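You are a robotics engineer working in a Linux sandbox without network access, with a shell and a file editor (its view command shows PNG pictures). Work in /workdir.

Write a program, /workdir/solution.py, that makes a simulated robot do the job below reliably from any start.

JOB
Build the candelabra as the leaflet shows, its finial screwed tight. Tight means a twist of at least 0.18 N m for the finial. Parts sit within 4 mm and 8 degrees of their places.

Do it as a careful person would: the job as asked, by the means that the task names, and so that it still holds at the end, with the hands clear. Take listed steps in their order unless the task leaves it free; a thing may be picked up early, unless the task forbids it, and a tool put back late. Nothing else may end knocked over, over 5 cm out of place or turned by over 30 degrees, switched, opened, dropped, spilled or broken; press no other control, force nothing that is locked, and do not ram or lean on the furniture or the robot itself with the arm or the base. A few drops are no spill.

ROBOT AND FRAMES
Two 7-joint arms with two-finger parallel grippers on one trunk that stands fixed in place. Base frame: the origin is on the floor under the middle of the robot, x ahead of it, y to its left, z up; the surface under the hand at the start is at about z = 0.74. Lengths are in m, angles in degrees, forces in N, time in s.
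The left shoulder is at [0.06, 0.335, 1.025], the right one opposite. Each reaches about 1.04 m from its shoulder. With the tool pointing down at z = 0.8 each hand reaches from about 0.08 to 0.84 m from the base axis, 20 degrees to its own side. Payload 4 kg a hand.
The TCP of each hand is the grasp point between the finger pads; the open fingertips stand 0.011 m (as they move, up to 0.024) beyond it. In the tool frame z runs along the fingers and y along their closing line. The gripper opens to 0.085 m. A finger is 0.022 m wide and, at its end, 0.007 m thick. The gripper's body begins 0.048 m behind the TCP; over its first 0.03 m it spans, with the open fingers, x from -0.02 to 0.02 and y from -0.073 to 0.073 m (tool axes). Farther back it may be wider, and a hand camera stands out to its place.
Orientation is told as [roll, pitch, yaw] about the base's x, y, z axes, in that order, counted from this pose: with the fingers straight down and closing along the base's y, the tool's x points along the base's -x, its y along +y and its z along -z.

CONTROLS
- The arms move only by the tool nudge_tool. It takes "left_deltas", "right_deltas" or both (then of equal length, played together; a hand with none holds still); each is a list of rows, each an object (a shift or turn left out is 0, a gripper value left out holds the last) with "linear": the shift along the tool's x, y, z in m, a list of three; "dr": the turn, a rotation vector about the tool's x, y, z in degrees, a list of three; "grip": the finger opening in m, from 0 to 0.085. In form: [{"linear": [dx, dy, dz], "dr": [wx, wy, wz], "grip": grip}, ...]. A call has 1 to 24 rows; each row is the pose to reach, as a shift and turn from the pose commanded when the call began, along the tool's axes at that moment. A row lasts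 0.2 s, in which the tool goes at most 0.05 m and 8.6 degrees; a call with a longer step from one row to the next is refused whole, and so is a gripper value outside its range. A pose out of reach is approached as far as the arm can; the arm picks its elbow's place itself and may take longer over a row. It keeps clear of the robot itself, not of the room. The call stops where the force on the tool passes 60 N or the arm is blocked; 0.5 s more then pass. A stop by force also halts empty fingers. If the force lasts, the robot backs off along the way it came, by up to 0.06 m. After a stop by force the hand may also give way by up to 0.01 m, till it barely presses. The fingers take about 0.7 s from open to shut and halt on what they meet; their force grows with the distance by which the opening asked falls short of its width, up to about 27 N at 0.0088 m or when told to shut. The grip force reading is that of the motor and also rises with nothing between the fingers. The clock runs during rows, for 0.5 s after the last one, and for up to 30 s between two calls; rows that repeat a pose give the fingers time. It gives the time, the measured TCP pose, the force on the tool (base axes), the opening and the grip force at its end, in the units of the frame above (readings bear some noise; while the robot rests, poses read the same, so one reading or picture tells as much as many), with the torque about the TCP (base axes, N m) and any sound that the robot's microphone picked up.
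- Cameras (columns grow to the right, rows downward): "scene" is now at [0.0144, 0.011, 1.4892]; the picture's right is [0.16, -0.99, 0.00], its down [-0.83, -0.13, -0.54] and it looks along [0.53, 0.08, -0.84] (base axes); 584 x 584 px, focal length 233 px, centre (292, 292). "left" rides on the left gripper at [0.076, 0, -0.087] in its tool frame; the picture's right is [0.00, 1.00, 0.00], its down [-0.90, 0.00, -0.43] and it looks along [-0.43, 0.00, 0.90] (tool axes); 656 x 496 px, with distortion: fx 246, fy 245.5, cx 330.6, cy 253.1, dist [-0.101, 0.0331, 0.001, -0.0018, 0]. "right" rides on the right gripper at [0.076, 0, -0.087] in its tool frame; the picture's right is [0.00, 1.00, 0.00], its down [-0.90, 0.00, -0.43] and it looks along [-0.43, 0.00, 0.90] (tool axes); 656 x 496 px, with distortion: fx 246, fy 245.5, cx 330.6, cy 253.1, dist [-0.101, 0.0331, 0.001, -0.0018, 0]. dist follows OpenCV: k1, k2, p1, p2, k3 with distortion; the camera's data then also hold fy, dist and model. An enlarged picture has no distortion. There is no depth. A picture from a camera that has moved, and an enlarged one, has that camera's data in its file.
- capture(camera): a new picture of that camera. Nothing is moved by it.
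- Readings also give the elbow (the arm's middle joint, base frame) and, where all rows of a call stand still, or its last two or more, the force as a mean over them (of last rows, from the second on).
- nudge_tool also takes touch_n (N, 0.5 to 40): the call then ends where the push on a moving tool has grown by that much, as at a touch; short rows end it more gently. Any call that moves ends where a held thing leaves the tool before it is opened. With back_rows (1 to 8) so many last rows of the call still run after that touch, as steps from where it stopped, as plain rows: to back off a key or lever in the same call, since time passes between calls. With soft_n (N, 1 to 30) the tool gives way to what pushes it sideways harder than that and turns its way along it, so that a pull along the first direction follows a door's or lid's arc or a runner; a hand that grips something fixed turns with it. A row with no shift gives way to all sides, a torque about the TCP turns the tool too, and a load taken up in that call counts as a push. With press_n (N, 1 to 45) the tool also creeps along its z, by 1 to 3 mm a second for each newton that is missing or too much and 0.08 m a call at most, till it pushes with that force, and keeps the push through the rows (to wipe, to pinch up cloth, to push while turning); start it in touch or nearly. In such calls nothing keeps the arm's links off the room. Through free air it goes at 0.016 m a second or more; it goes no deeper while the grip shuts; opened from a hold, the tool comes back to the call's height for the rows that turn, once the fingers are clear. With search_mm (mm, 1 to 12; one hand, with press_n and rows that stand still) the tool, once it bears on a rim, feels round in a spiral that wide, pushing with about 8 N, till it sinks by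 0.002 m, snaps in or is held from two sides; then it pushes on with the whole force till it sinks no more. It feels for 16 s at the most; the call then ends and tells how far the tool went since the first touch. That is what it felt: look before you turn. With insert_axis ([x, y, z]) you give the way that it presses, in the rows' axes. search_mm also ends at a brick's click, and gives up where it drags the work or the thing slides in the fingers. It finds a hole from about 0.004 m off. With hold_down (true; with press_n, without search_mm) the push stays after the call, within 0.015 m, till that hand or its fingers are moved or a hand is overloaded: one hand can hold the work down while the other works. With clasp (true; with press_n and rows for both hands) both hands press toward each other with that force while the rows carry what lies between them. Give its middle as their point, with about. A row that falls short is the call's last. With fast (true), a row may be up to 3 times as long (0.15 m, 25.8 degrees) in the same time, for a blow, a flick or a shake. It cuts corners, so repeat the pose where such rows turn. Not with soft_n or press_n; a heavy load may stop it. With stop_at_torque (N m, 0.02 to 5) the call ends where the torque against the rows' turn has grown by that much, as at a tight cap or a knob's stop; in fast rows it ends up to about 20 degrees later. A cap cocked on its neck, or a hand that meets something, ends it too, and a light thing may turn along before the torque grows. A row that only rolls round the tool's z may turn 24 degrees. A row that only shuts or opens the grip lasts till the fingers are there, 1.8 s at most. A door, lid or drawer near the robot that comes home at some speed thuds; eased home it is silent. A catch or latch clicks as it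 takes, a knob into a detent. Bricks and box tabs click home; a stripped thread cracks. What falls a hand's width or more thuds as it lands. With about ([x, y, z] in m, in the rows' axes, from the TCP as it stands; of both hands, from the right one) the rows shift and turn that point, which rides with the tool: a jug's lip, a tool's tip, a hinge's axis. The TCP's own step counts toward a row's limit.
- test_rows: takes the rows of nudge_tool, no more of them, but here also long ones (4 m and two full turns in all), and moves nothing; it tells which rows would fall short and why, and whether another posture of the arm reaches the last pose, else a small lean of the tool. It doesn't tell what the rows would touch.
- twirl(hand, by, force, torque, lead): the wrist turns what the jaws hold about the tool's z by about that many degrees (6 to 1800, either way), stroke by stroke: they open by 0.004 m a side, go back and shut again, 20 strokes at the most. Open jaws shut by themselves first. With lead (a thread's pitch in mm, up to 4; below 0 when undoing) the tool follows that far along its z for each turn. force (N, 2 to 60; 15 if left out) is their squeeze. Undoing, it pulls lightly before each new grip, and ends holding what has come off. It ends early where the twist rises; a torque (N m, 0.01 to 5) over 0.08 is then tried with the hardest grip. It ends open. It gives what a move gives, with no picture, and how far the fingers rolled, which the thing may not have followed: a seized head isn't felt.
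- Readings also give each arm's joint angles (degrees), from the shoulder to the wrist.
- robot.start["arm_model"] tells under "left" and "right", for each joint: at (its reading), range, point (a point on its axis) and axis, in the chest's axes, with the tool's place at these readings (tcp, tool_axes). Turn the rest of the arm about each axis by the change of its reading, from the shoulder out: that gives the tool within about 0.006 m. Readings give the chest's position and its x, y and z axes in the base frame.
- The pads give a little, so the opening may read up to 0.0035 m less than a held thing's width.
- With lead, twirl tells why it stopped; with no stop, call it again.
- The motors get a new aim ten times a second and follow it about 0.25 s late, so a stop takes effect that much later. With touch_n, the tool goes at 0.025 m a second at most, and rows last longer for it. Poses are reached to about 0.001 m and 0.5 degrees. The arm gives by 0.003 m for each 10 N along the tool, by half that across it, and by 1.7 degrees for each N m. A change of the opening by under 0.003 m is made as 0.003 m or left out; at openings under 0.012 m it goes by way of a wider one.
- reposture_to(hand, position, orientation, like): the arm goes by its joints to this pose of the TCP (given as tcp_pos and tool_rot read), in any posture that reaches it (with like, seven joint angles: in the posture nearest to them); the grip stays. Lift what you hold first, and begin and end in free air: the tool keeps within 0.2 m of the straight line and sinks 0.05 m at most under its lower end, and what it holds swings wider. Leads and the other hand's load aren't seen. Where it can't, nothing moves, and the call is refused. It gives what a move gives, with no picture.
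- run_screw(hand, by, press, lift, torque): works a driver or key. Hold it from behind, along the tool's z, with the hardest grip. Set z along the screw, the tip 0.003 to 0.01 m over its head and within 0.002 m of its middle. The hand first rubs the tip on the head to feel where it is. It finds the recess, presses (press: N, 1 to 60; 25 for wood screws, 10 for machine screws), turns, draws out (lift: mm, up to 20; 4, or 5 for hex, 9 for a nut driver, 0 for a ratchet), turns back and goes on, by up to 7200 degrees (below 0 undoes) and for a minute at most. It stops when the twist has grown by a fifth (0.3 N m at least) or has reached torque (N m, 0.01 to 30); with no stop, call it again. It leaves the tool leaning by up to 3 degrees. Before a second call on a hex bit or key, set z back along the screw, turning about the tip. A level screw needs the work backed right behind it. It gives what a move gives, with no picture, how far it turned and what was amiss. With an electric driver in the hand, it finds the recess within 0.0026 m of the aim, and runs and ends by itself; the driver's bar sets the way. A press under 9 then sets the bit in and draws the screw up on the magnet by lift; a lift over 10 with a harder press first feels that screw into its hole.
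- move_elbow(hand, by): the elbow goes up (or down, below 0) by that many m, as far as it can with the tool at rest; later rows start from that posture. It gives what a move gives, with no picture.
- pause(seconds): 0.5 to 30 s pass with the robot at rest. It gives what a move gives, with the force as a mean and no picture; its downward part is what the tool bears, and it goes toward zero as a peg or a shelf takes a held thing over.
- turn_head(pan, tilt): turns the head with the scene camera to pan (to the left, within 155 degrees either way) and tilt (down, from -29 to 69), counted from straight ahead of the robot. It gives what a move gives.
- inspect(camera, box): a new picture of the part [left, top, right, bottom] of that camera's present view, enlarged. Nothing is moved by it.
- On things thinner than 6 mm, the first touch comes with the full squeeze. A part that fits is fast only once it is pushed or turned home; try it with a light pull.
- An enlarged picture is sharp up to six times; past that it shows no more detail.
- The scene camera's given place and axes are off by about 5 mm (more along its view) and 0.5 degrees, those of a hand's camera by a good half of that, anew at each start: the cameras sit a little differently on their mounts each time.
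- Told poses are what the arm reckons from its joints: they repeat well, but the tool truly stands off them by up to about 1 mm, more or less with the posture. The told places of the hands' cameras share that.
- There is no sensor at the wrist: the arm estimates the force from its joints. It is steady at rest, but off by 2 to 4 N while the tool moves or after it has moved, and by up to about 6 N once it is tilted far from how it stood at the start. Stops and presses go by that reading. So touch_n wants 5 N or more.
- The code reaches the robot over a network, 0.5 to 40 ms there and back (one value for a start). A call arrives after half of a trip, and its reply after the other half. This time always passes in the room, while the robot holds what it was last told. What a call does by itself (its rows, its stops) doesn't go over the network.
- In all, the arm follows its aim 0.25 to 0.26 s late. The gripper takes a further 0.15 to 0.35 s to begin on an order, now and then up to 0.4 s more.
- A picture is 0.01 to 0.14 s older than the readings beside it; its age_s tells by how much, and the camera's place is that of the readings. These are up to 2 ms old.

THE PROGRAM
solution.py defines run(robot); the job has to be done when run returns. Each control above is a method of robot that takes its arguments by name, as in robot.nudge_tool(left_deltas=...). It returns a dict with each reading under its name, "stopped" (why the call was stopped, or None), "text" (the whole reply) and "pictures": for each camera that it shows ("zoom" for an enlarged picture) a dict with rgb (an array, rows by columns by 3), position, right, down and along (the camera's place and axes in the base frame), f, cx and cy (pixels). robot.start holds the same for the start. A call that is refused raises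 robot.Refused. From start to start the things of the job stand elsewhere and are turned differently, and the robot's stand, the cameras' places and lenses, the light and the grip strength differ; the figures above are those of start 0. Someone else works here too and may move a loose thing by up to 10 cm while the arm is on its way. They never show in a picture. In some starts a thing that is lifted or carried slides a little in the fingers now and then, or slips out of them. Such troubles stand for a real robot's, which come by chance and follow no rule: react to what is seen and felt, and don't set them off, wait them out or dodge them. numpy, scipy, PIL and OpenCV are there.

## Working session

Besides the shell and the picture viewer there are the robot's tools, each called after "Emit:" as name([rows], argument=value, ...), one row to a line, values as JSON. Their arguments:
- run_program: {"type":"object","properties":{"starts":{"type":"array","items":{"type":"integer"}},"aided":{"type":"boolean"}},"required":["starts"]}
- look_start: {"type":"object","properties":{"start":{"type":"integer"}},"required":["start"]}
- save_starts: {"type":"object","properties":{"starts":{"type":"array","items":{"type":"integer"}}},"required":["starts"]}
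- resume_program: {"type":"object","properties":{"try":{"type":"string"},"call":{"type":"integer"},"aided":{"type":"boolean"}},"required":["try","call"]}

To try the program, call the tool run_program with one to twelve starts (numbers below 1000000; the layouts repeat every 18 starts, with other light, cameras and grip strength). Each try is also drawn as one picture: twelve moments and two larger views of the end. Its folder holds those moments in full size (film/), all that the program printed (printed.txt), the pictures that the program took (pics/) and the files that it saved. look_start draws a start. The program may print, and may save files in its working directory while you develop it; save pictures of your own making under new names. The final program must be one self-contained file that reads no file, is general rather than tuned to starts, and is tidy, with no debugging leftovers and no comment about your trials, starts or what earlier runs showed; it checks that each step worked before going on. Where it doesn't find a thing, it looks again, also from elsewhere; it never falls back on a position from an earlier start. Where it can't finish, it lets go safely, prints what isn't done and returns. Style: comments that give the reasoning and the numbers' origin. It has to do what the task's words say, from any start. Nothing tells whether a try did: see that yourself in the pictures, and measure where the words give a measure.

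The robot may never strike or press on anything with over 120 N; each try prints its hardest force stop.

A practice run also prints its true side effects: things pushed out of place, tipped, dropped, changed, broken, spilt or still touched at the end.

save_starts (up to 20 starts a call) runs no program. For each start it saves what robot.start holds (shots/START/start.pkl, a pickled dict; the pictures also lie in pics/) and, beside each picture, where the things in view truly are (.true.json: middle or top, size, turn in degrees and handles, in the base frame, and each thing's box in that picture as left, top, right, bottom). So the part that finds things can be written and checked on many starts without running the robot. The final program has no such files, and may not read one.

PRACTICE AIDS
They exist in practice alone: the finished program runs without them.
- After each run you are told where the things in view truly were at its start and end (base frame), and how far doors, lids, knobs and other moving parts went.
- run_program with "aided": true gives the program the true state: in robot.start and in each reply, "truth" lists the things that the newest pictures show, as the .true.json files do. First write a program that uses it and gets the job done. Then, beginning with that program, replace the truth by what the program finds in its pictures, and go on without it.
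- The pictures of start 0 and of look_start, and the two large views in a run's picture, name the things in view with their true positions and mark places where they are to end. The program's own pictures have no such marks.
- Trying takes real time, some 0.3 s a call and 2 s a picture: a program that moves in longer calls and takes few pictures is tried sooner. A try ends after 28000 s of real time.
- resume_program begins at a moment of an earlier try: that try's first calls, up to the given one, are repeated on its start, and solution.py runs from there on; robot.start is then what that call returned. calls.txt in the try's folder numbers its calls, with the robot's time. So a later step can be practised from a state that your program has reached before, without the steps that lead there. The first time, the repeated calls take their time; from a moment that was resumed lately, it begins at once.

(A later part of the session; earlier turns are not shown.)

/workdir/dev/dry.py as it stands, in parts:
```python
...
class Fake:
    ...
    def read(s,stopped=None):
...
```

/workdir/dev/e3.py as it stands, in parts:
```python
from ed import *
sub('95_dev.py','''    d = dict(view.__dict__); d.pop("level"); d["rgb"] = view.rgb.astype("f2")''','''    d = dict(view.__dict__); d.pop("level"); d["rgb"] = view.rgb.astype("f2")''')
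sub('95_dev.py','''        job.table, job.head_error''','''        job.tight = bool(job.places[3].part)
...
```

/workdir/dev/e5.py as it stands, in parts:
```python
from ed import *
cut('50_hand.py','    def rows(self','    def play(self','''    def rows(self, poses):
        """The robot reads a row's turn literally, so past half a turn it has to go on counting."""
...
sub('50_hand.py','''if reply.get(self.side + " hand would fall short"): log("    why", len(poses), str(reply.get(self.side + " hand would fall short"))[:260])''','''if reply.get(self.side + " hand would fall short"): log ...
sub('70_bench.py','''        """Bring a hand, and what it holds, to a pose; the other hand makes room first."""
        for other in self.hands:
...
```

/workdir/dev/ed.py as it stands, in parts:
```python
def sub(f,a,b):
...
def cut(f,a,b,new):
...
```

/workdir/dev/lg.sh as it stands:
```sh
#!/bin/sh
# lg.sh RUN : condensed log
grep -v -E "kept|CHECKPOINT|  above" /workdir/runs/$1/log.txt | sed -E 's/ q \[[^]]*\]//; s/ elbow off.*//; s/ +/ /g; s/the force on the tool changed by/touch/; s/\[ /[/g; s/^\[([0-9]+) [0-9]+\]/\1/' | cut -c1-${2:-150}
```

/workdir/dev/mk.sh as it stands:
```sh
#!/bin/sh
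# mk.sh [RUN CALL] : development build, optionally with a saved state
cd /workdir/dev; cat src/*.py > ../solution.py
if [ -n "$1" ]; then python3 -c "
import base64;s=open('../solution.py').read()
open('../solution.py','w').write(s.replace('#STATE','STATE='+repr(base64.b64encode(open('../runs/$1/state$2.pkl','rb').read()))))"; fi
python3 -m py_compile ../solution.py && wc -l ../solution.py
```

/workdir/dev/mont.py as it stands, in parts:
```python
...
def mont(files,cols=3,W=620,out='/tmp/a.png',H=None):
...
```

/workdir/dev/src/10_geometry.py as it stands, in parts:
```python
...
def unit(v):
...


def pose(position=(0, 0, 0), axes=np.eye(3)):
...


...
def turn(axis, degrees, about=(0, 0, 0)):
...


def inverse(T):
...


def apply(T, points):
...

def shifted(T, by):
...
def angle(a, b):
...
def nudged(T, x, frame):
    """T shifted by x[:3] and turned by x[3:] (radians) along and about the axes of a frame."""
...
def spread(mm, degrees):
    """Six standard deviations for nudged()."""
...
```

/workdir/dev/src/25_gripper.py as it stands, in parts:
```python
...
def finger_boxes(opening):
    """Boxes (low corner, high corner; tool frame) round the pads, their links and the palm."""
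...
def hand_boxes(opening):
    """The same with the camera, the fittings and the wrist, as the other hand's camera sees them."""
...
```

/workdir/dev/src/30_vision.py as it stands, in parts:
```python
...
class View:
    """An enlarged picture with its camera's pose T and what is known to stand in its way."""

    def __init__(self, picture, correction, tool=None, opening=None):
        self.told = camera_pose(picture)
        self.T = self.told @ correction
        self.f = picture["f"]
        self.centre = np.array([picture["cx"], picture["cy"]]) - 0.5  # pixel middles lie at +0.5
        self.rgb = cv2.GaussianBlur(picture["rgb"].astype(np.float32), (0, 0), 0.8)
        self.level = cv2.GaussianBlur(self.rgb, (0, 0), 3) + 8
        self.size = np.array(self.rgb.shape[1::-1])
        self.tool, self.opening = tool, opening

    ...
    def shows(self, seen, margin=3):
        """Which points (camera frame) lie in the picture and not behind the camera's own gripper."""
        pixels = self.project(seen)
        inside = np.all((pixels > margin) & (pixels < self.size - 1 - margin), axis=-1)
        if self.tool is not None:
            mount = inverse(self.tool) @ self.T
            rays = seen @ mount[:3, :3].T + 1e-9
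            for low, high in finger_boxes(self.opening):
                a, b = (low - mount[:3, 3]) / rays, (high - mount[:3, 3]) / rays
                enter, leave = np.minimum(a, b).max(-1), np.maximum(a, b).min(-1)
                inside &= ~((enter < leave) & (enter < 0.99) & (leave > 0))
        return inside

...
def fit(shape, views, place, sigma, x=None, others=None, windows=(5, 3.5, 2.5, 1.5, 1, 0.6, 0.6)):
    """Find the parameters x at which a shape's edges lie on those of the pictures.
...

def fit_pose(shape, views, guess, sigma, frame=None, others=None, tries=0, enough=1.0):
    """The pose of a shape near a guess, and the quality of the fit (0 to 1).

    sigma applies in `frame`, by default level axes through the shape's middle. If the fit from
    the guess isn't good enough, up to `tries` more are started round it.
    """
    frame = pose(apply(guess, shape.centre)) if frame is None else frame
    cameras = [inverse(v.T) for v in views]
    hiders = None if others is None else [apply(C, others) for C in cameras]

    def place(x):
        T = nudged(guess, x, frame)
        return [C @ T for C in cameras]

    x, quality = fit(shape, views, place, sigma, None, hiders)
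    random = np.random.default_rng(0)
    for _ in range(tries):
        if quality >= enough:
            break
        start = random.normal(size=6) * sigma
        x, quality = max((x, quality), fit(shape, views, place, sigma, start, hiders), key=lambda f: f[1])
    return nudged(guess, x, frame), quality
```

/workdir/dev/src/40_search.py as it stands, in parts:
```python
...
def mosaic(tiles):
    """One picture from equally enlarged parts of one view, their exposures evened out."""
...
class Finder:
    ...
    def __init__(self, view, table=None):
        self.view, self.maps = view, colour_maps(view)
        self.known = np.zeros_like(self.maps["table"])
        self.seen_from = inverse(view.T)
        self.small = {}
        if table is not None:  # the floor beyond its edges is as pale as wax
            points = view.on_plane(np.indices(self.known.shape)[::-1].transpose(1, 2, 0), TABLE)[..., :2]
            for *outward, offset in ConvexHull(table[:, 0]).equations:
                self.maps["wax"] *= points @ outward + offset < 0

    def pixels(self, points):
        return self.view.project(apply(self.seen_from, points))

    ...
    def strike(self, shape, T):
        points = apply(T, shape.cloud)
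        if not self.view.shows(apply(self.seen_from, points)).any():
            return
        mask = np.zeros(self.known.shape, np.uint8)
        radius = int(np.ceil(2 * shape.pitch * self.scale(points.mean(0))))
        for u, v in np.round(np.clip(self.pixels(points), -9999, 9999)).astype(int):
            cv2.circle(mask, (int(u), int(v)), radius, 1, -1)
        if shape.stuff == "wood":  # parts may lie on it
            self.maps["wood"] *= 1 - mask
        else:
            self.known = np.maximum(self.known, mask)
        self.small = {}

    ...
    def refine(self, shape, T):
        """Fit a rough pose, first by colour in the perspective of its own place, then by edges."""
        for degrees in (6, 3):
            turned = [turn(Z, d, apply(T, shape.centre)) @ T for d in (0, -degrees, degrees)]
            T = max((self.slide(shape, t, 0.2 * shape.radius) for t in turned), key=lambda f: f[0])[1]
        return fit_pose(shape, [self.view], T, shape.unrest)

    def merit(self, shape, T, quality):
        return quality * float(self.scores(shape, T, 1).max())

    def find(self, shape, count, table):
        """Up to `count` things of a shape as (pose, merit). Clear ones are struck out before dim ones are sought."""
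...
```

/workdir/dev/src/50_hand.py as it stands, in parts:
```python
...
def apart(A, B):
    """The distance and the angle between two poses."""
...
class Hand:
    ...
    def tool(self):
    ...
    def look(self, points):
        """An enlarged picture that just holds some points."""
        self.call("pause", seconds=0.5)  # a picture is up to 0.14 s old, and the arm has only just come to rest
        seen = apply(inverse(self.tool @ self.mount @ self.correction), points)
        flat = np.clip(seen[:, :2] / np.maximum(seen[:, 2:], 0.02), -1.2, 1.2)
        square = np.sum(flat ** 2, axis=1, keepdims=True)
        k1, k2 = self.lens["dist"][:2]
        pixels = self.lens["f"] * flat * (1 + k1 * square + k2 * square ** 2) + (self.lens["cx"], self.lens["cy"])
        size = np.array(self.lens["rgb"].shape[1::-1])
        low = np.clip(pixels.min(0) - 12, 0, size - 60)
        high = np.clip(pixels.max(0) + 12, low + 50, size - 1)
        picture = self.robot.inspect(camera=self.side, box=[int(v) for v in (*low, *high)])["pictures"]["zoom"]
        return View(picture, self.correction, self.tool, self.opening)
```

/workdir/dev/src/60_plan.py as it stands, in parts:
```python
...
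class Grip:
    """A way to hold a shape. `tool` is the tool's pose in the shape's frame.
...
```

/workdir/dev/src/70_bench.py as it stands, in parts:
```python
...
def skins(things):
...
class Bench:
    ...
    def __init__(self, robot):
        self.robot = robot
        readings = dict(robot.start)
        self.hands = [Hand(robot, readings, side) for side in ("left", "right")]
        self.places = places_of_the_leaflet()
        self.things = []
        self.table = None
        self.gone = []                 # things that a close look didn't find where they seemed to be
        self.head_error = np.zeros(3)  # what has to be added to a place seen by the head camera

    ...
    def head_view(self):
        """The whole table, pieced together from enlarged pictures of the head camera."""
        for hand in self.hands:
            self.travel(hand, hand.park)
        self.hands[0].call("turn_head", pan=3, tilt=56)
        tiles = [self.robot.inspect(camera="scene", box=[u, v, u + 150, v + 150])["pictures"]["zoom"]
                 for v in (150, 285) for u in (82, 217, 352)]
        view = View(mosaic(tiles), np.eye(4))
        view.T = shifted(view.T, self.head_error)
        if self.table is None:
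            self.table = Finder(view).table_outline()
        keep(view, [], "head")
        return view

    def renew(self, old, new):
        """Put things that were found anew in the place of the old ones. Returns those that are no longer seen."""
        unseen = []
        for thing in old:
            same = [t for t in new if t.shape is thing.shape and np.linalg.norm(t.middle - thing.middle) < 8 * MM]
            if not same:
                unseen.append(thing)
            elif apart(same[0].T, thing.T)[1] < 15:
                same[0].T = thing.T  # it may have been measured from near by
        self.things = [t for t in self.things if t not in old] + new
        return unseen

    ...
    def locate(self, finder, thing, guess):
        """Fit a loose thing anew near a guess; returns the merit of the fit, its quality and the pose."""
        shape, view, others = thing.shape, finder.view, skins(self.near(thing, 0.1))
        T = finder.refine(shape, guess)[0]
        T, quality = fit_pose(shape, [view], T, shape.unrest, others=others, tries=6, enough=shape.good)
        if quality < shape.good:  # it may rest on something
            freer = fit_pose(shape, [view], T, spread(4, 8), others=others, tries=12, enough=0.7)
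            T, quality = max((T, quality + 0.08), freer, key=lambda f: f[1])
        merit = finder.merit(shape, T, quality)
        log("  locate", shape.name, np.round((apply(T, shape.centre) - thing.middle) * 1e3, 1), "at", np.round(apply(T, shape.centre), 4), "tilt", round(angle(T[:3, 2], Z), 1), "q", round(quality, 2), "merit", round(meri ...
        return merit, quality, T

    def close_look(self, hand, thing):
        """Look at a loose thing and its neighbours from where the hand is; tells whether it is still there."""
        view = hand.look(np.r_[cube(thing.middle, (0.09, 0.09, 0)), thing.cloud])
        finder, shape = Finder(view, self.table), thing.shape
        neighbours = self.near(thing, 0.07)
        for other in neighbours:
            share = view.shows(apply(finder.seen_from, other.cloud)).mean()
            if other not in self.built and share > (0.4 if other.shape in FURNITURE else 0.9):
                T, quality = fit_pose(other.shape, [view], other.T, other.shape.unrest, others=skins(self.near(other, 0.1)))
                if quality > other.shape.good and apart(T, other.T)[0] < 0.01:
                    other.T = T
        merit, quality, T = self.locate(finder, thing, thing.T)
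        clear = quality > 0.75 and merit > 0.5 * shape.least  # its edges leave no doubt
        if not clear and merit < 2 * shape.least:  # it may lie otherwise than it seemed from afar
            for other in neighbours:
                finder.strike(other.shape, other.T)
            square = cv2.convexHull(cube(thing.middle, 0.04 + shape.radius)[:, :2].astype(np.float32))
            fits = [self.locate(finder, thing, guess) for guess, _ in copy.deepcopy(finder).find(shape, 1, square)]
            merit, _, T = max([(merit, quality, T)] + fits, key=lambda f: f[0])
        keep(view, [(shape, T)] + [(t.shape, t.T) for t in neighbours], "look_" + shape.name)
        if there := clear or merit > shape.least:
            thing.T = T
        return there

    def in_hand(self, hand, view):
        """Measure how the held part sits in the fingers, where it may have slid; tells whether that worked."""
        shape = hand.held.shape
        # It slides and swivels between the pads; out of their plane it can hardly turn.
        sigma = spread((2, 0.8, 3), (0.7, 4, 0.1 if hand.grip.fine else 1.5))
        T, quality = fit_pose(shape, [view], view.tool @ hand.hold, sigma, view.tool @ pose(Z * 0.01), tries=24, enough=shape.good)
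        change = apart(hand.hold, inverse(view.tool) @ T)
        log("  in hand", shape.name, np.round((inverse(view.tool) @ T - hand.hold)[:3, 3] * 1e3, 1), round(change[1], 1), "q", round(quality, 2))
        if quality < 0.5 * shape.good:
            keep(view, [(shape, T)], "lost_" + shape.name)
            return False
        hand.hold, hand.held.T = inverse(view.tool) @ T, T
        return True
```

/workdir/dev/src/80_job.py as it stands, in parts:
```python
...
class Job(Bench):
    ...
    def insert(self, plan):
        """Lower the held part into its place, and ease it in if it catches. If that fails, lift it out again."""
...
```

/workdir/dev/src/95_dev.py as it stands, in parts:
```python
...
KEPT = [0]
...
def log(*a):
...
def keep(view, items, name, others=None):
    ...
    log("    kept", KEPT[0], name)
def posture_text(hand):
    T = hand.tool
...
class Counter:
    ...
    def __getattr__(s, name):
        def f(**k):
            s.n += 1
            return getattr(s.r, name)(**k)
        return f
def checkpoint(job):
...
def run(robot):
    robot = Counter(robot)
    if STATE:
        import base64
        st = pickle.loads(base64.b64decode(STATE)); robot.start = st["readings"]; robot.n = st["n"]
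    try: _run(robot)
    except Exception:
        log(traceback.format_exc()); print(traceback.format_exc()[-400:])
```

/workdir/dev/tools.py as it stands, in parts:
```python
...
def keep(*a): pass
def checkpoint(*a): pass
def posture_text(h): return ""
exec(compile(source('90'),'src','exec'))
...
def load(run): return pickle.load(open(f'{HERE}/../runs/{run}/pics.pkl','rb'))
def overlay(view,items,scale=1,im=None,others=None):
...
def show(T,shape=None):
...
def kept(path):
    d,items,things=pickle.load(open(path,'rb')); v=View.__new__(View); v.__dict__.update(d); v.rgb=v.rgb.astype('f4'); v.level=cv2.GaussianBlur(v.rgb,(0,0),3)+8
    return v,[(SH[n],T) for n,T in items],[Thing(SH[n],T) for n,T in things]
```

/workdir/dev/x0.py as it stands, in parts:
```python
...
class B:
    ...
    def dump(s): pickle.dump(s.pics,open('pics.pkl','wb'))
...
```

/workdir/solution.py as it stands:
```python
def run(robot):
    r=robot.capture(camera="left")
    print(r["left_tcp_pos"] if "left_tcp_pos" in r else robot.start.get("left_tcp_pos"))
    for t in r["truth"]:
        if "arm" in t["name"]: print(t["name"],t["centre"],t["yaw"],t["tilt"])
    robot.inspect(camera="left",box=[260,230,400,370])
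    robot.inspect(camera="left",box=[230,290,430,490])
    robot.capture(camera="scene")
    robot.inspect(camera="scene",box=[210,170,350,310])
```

```bash
cd /workdir; for r in 018_start20 020_start25 021_start28 021_start33 021_start32; do echo == $r; dev/lg.sh $r 110 | grep -B3 -E "TROUBLE" | grep -E "gripped|miss|TROUBLE|SLID|in hand|plan" | head -12 | cut -c1-100; done
```

```text
== 018_start20
491 plan dish right tilt 0 1 roll -30 -30 open 0.077 0.077 cost 0.09 to [0.433 0.065 0.888] True ris
497 gripped 0.0587 roll -30
501 miss [72.4 98.6 -53.2] 1.7 roll -30
501 TROUBLE the right hand didn't arrive: stopped in row 5 (right hand): the held thing left the too
521 in hand dish [-2.1 -0.1 -5. ] 6.3 q 0.07
526 TROUBLE the dish has slipped in the fingers
== 020_start25
76 plan ball left tilt 30 30 roll 46 44 open 0.067 0.067 cost 0.98 to [0.509 0.044 0.8 ] True rise 0
82 TROUBLE the ball isn't where it was
485 plan arm right tilt 22 20 roll 86 105 open 0.028 0.028 cost 0.65 to [0.521 0.026 0.856] True ris
490 gripped 0.01 roll 85
494 miss [6.4 2.5 -6.5] 1.2 roll 105
494 TROUBLE the right hand didn't arrive: stopped in row 4 (right hand): the held thing left the too
944 plan dish left tilt 40 30 roll 55 58 open 0.077 0.077 cost 2.35 to [0.64 0.21 0.74] False rise 0
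975 TROUBLE the dish can't be taken as it lies
1025 plan dish left tilt 30 30 roll 0 0 open 0.077 0.077 cost 3.01 to [0.52 0.24 0.74] False rise 0.
1052 TROUBLE the dish isn't where it was
1074 plan dish left tilt 0 0 roll 4 0 open 0.077 0.077 cost 1.94 to [0.55 0.24 0.74] False rise 0.04
1097 TROUBLE the dish isn't where it was
== 021_start28
558 plan dish left tilt 0 1 roll -7 -8 open 0.077 0.077 cost 0.15 to [0.435 -0.129 0.89 ] True rise 
565 gripped 0.0 roll -8
566 TROUBLE the fingers didn't close on the dish
659 plan dish right tilt 0 1 roll 3 3 open 0.077 0.077 cost 0.3 to [0.586 -0.089 0.891] True rise 0.
665 gripped 0.0575 roll 2
667 miss [0.2 -0.3 -0.6] 0.1 roll 2
667 TROUBLE the right hand didn't arrive: stopped in row 2 (right hand): the held thing left the too
716 plan dish right tilt 0 0 roll 56 55 open 0.077 0.077 cost 0.4 to [0.394 0.023 0.89 ] True rise 0
723 gripped 0.058 roll 57
725 miss [-71.3 196. -137.2] 15.3 roll 57
725 TROUBLE the right hand didn't arrive: stopped in row 1 (right hand): the held thing left the too
== 021_start33
118 plan hub left tilt 0 0 roll 86 110 open 0.078 0.078 cost 0.38 to [0.613 0.04 0.85 ] True rise 0.
126 gripped 0.0595 roll 86
130 miss [44.1 87.9 18.9] 2.5 roll 101
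130 TROUBLE the left hand didn't arrive: stopped in row 7 (left hand): the held thing left the tool;
== 021_start32
898 plan candle left tilt 30 29 roll 27 93 open 0.038 0.038 cost 1.9 to [0.605 -0.004 0.893] True ri
902 miss [-1. -10.9 133.5] 6.9 roll 29
902 TROUBLE the left hand didn't arrive: it fell short
```

```bash
cd /workdir; ls runs/022_start35/pics; cat > dev/h3.py <<'E'
import sys; sys.path.insert(0,'dev')
from tools import *
from PIL import Image
v,items,things=kept('runs/021_start35/k033_over_hub.pkl'); G=Grip((23,0,45),Y,20,8,9.6,0); T1=v.tool@inverse(G.tool); fr=v.tool@pose(Z*0.008)
def zoom(n):
    pic=dict(json.load(open(f'runs/022_start35/pics/{n}_zoom.json')),rgb=np.array(Image.open(f'runs/022_start35/pics/{n}_zoom.png').convert('RGB')))
    return View(pic,inverse(v.told)@v.T,v.tool,v.opening)
ns=sorted(os.path.basename(f)[:3] for f in glob.glob('runs/022_start35/pics/*_zoom.json'))
for w in (v,zoom(ns[0])):
    res=[]
    for dz in range(-24,13,4):
      for dx in (-8,-4,0,4,8):
        for d in (-6,0,6):
            T,q=fit_pose(ARM,[w],nudged(T1,np.r_[dx*MM,0,dz*MM,0,np.radians(d),0],fr),spread((2,.8,2),(.7,3,.1)),fr); res.append((q,T))
    res.sort(key=lambda r:-r[0])
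    for q,T in res[:24:3]: print(round(q,2),show(T,ARM))
    print()
cv2.imwrite('/tmp/b.jpg',overlay(w,[(ARM,res[0][1])]))
v,items,things=kept('runs/021_start35/k032_look_arm.pkl'); T0=items[0][1]; s=unit(v.T[:3,3]-apply(T0,ARM.centre)); o=skins([t for t in things if t.shape is RACK])
for d in range(-6,31,6):
    T,q=fit_pose(ARM,[v],shifted(T0,s*d*MM),ARM.unrest,tries=3,enough=.7); print(d,round(q,2),show(T,ARM))
os.system(f'python3 dev/mont.py 3 520 /tmp/b.jpg runs/022_start35/pics/{ns[2]}_zoom.png runs/021_start35/k032_look_arm.jpg')
E
python3 dev/h3.py
```

```text
287_zoom.json
287_zoom.png
288_left.json
288_left.png
289_zoom.json
289_zoom.png
290_zoom.json
290_zoom.png
291_scene.json
291_scene.png
292_zoom.json
292_zoom.png
0.62 [481.3 173.1 938.1] yaw 98.6 tilt 9.4
0.58 [481.5 172.4 936.7] yaw 98.6 tilt 7.8
0.57 [480.6 176.4 932.2] yaw 98.5 tilt 7.2
0.55 [481.1 173.9 927.2] yaw 98.6 tilt 0.4
0.55 [480.9 175.8 928.4] yaw 98.4 tilt 2.4
0.53 [480.8 176.  928.8] yaw 98.3 tilt 6.5
0.52 [480.7 177.1 940.4] yaw 98.6 tilt 7.4
0.51 [481.6 172.1 932.9] yaw 98.6 tilt 8.1

0.62 [481.1 173.3 938.4] yaw 98.6 tilt 9.6
0.59 [480.6 176.1 931.7] yaw 98.4 tilt 5.3
0.56 [481.1 173.5 927.4] yaw 98.6 tilt 0.9
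0.55 [480.5 176.  930.7] yaw 98.5 tilt 6.3
0.54 [480.5 177.3 942.3] yaw 98.6 tilt 7.0
0.53 [480.7 176.2 936.4] yaw 98.6 tilt 13.6
0.51 [480.5 177.3 944.5] yaw 98.7 tilt 6.6
0.5 [480.6 177.3 940.7] yaw 98.6 tilt 7.4

-6 0.43 [ 354.4 -237.3  760. ] yaw 25.1 tilt 1.0
0 0.43 [ 354.  -237.4  760.7] yaw 25.5 tilt 0.9
6 0.46 [ 351.7 -238.8  769.4] yaw 25.3 tilt 1.0
12 0.54 [ 350.5 -239.6  775.3] yaw 25.2 tilt 2.6
18 0.54 [ 350.4 -239.7  775.6] yaw 25.2 tilt 2.7
24 0.54 [ 350.3 -239.7  775.8] yaw 25.2 tilt 2.8
30 0.54 [ 350.1 -239.8  776.4] yaw 25.2 tilt 2.7
```

View /tmp/a.png

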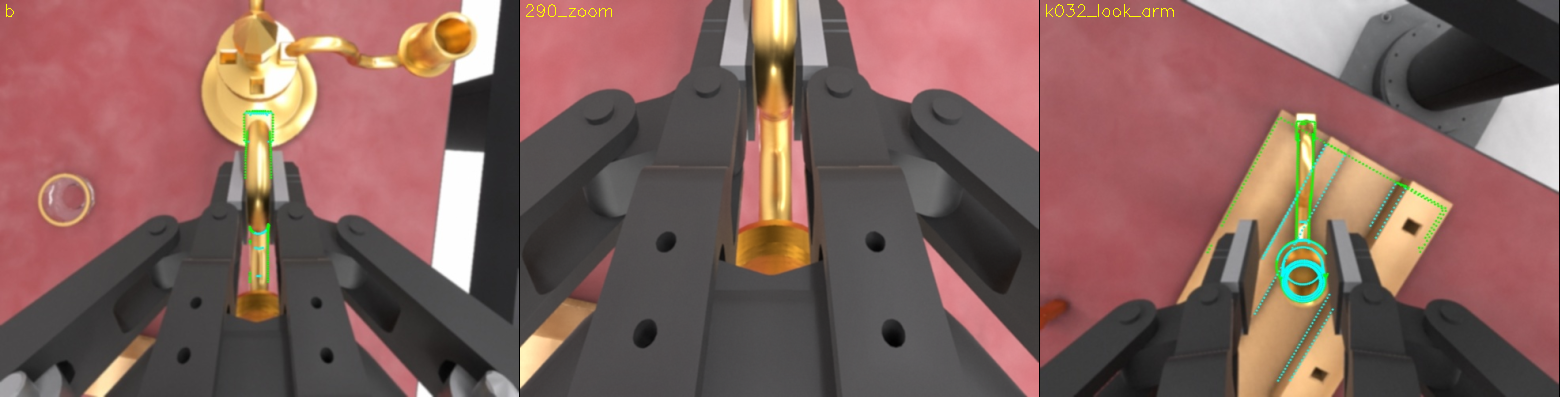

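View /workdir/runs/022_start35/pics/292_zoom.png

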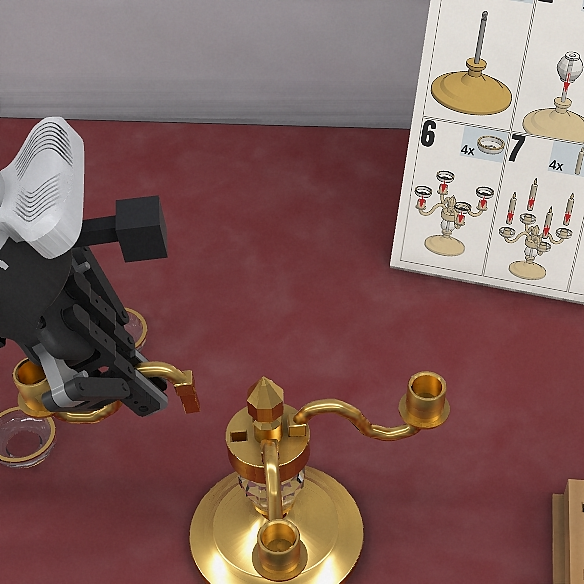

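```bash
cd /workdir/dev; cat > /tmp/e.py <<'E'
from ed import *
sub('30_vision.py','''    """An enlarged picture with its camera's pose T and what is known to stand in its way."""

    def __init__(self, picture, correction, tool=None, opening=None):''','''    """An enlarged picture with its camera's pose T, and the boxes of a hand at `tool` that stand in its way."""

    def __init__(self, picture, correction, tool=None, boxes=()):''')
sub('30_vision.py','self.tool, self.opening = tool, opening','self.tool, self.boxes = tool, boxes')
sub('30_vision.py','for low, high in finger_boxes(self.opening):','for low, high in self.boxes:')
sub('30_vision.py',"not behind the camera's own gripper","not behind the hand")
sub('50_hand.py','View(picture, self.correction, self.tool, self.opening)','View(picture, self.correction, self.tool, finger_boxes(self.opening))')
cut('30_vision.py','def fit_pose',None,'''def fit_often(shape, views, place, sigma, others, tries, enough):
    """Like fit(). If the fit from zero isn't good enough, up to `tries` more are started round it."""
    x, quality = fit(shape, views, place, sigma, None, others)
    random = np.random.default_rng(0)
    for _ in range(tries):
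        if quality >= enough:
            break
        start = random.normal(size=len(sigma)) * sigma
        x, quality = max((x, quality), fit(shape, views, place, sigma, start, others), key=lambda f: f[1])
    return x, quality


def fit_pose(shape, views, guess, sigma, others=None, tries=0, enough=1.0):
    """The pose of a shape near a guess, and the quality of the fit (0 to 1).

    sigma applies along and about level axes through the shape's middle; `others` are points that may hide it.
    """
    frame, cameras = pose(apply(guess, shape.centre)), [inverse(v.T) for v in views]
    hiders = None if others is None else [apply(C, others) for C in cameras]
    x, quality = fit_often(shape, views, lambda x: [C @ nudged(guess, x, frame) for C in cameras], sigma, hiders, tries, enough)
    return nudged(guess, x, frame), quality
''')
sub('40_search.py','''        return fit_pose(shape, [self.view], T, shape.unrest)

    def merit(self, shape, T, quality):
        return quality''','''        T, quality = fit_pose(shape, [self.view], T, shape.unrest)
        # One view hardly tells the distance, but nothing lies lower than the table.
        sight, sunk = self.view.T[:3, 3] - apply(T, shape.centre), TABLE - apply(T, shape.cloud)[:, 2].min()
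        return shifted(T, sight * max(sunk, 0) / sight[2]), quality

    def merit(self, shape, T, quality):
        """How surely edges and colours together show a thing that hasn't been struck out yet."""
        middle = apply(T, shape.centre)
        if any(other is shape and np.linalg.norm(middle - there) < 0.3 * shape.radius for other, there in self.struck):
            return 0.0
        return quality''')
sub('40_search.py','''        self.small = {}
        if table''','''        self.small, self.struck = {}, []
        if table''')
sub('40_search.py','''        points = apply(T, shape.cloud)
        if not self''','''        points = apply(T, shape.cloud)
        self.struck.append((shape, apply(T, shape.centre)))
        if not self''')
sub('70_bench.py','''        if quality < shape.good:  # it may rest on something
            freer = fit_pose(shape, [view], T, spread(4, 8), others=others, tries=12, enough=0.7)
            T, quality = max((T, quality + 0.08), freer, key=lambda f: f[1])
''','''        if quality < shape.good or shape is ARM:  # it may rest on something, up to the rack's 26 mm nearer
            sight = unit(view.T[:3, 3] - apply(T, shape.centre))
            freer = max((fit_pose(shape, [view], shifted(T, sight * nearer), spread(4, 8), others=others, tries=3, enough=0.7)
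                         for nearer in np.arange(0, 0.031, 0.006)), key=lambda f: f[1])
            if freer[1] > quality + 0.05:  # a freer fit always finds a little more
                T, quality = freer
''')
sub('70_bench.py','''            fits = [self.locate(finder, thing, guess) for guess, _ in copy.deepcopy(finder).find(shape, 1, square)]''',
'''            fits = [self.locate(finder, thing, guess) for guess, _ in finder.copy().find(shape, 1, square)]''')
sub('40_search.py','''    def pixels(self, points):''','''    def copy(self):
        twin = copy.copy(self)
        twin.maps, twin.struck = copy.deepcopy(self.maps), list(self.struck)
        return twin

    def pixels(self, points):''')
sub('70_bench.py','np.linalg.norm(t.middle - thing.middle) < 8 * MM]','np.linalg.norm(t.middle - thing.middle) < 0.015]')
sub('70_bench.py','''        view = View(mosaic(tiles), np.eye(4))
        view.T = shifted(view.T, self.head_error)
''','''        view = self.head = View(mosaic(tiles), np.eye(4))
        view.T = shifted(view.T, self.head_error)
''')
sub('70_bench.py','''        self.table = None
''','''        self.table = None              # its outline
        self.head = None               # the last view of the head camera
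''')
cut('70_bench.py','    def in_hand',None,'''    def side_view(self, hand):
        """What a hand holds, in an enlarged picture of the head camera."""
        lens = self.robot.start["pictures"]["scene"]
        seen = apply(inverse(self.head.T), hand.held.middle)
        middle = np.clip(lens["f"] * seen[:2] / seen[2] + (lens["cx"], lens["cy"]), 50, lens["rgb"].shape[0] - 50).astype(int)
        picture = self.robot.inspect(camera="scene", box=[int(v) for v in (*(middle - 48), *(middle + 48))])["pictures"]["zoom"]
        view = View(picture, np.eye(4), hand.tool, hand_boxes(hand.opening))
        view.T = shifted(view.T, self.head_error)
        return view

    def in_hand(self, hand, view):
        """Measure how the held part sits in the fingers, where it may have slid; tells whether that worked."""
        shape, guess, frame = hand.held.shape, view.tool @ hand.hold, view.tool @ pose(Z * 0.01)
        # The hand's camera sees an arm edge-on, so the head's is asked too. That may be 2 mm off here.
        views = [view, self.side_view(hand)] if shape is ARM else [view]

        def place(x):
            return [inverse(v.T) @ shifted(nudged(guess, x, frame), x[6:] * (v is not view)) for v in views]

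        # It slides and swivels between the pads; out of their plane it can hardly turn.
        sigma = np.r_[spread((2, 0.8, 3), (0.7, 4, 0.1 if hand.grip.fine else 1.5)), [2 * MM] * 3]
        x, quality = fit_often(shape, views, place, sigma, None, 24, shape.good)
        T = nudged(guess, x, frame)
        change = apart(hand.hold, inverse(view.tool) @ T)
        log("  in hand", shape.name, np.round((inverse(view.tool) @ T - hand.hold)[:3, 3] * 1e3, 1), round(change[1], 1), "q", round(quality, 2), np.round(x[6:] * 1e3, 1))
        if shape is ARM: keep_pair(views, guess, T, hand)
        if quality < 0.5 * shape.good:
            keep(view, [(shape, T)], "lost_" + shape.name)
            return False
        hand.hold, hand.held.T = inverse(view.tool) @ T, T
        return True
''')
sub('95_dev.py','def posture_text','''def keep_pair(views, guess, T, hand):
    truth = min((t for t in TRUTH[0] if "candle arm" in t["name"]), key=lambda t: np.linalg.norm(t["centre"] - apply(T, ARM.centre)), default=None)
    keep(views[0], [(ARM, T), (ARM, guess)], "pairA"); keep(views[1], [(ARM, T)], "pairB")
    if truth:
        pickle.dump((truth, hand.grip.fine), open(f"k{KEPT[0]:03d}_truth.pkl", "wb"))
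        log("    truth", np.round((apply(T, ARM.centre) - truth["centre"]) * 1e3, 1), round(angle(T[:3, 2], Z), 1), truth["tilt"])
TRUTH = [[]]
def posture_text''')
sub('95_dev.py','''            return getattr(s.r, name)(**k)
''','''            r = getattr(s.r, name)(**k)
            if name == "inspect" and r.get("truth"): TRUTH[0] = r["truth"] + (TRUTH[0] if k["camera"] == "scene" else [])
            return r
''')
sub('95_dev.py','robot.start = st["readings"]','robot.start = dict(robot.start, **st["readings"])')
E
PYTHONPATH=. python3 /tmp/e.py; python3 - <<'E'
s=open('tools.py').read()
s=s.replace("def checkpoint(*a): pass","def checkpoint(*a): pass\ndef keep_pair(*a): pass")
s=s.replace("v.rgb=v.rgb.astype('f4');","v.rgb=v.rgb.astype('f4'); v.boxes=d.get('boxes',finger_boxes(d['opening']) if d.get('opening') is not None else ());")
open('tools.py','w').write(s)
E
grep -n "fit_pose(" src/*.py | cut -c1-170 | grep -v "others=" ; ./mk.sh; python3 -c "
import pickle;d=pickle.load(open('/workdir/shots/0/start.pkl','rb'));p=d['pictures']['scene'];print({k:(v if k!='rgb' else v.shape) for k,v in p.items()})"
```

```text
src/40_search.py:180:        T, quality = fit_pose(shape, [self.view], T, shape.unrest)
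src/70_bench.py:110:                    T, quality = fit_pose(CANDLE, [view], pose(hole), spread(2, 0.5))
2102 ../solution.py
{'position': array([0.0144, 0.011 , 1.4892]), 'right': array([ 0.1554, -0.9879,  0.    ]), 'down': array([-0.8342, -0.1312, -0.5357]), 'along': array([ 0.5292,  0.0832, -0.8444]), 'f': 232.9, 'cx': 292.0, 'cy': 292.0, 'age_s': 0.033, 'rgb': (584, 584, 3)}
```

```bash
cd /workdir; ls; ls dev dev/src; wc -l dev/src/*; cat dev/mk.sh; cat dev/lg.sh
```

```text
__pycache__
dev
pics
runs
shots
solution.py
start0
dev:
a1.py
a2.py
dbg.py
dry.py
e1.py
e2.py
e3.py
e4.py
e5.py
e6.py
e7.py
ed.py
f1.py
f2.py
f3.py
fix0_left.npy
fix0_left_b.npy
fix0_right.npy
fix0_right_b.npy
fix14_left_b.npy
fix14_right_b.npy
fix5_left_b.npy
fix5_right_b.npy
h1.py
h2.py
h3.py
k1.py
layouts.pkl
lg.sh
mk.sh
mklay.py
mont.py
mos.py
rect.py
shapefit.py
src
t1.py
t10.py
t11.py
t12.py
t13.py
t2.py
t3.py
t4.py
t5.py
t6.py
t7.py
t8.py
t9.py
tools.py
x0.py

dev/src:
10_geometry.py
20_shapes.py
25_gripper.py
30_vision.py
40_search.py
50_hand.py
60_plan.py
70_bench.py
80_job.py
95_dev.py
    87 dev/src/10_geometry.py
   130 dev/src/20_shapes.py
    44 dev/src/25_gripper.py
   198 dev/src/30_vision.py
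   206 dev/src/40_search.py
   247 dev/src/50_hand.py
   274 dev/src/60_plan.py
   278 dev/src/70_bench.py
   567 dev/src/80_job.py
    71 dev/src/95_dev.py
  2102 total
#!/bin/sh
# mk.sh [RUN CALL] : development build, optionally with a saved state
cd /workdir/dev; cat src/*.py > ../solution.py
if [ -n "$1" ]; then python3 -c "
import base64;s=open('../solution.py').read()
open('../solution.py','w').write(s.replace('#STATE','STATE='+repr(base64.b64encode(open('../runs/$1/state$2.pkl','rb').read()))))"; fi
python3 -m py_compile ../solution.py && wc -l ../solution.py
#!/bin/sh
# lg.sh RUN : condensed log
grep -v -E "kept|CHECKPOINT|  above" /workdir/runs/$1/log.txt | sed -E 's/ q \[[^]]*\]//; s/ elbow off.*//; s/ +/ /g; s/the force on the tool changed by/touch/; s/\[ /[/g; s/^\[([0-9]+) [0-9]+\]/\1/' | cut -c1-${2:-150}
```

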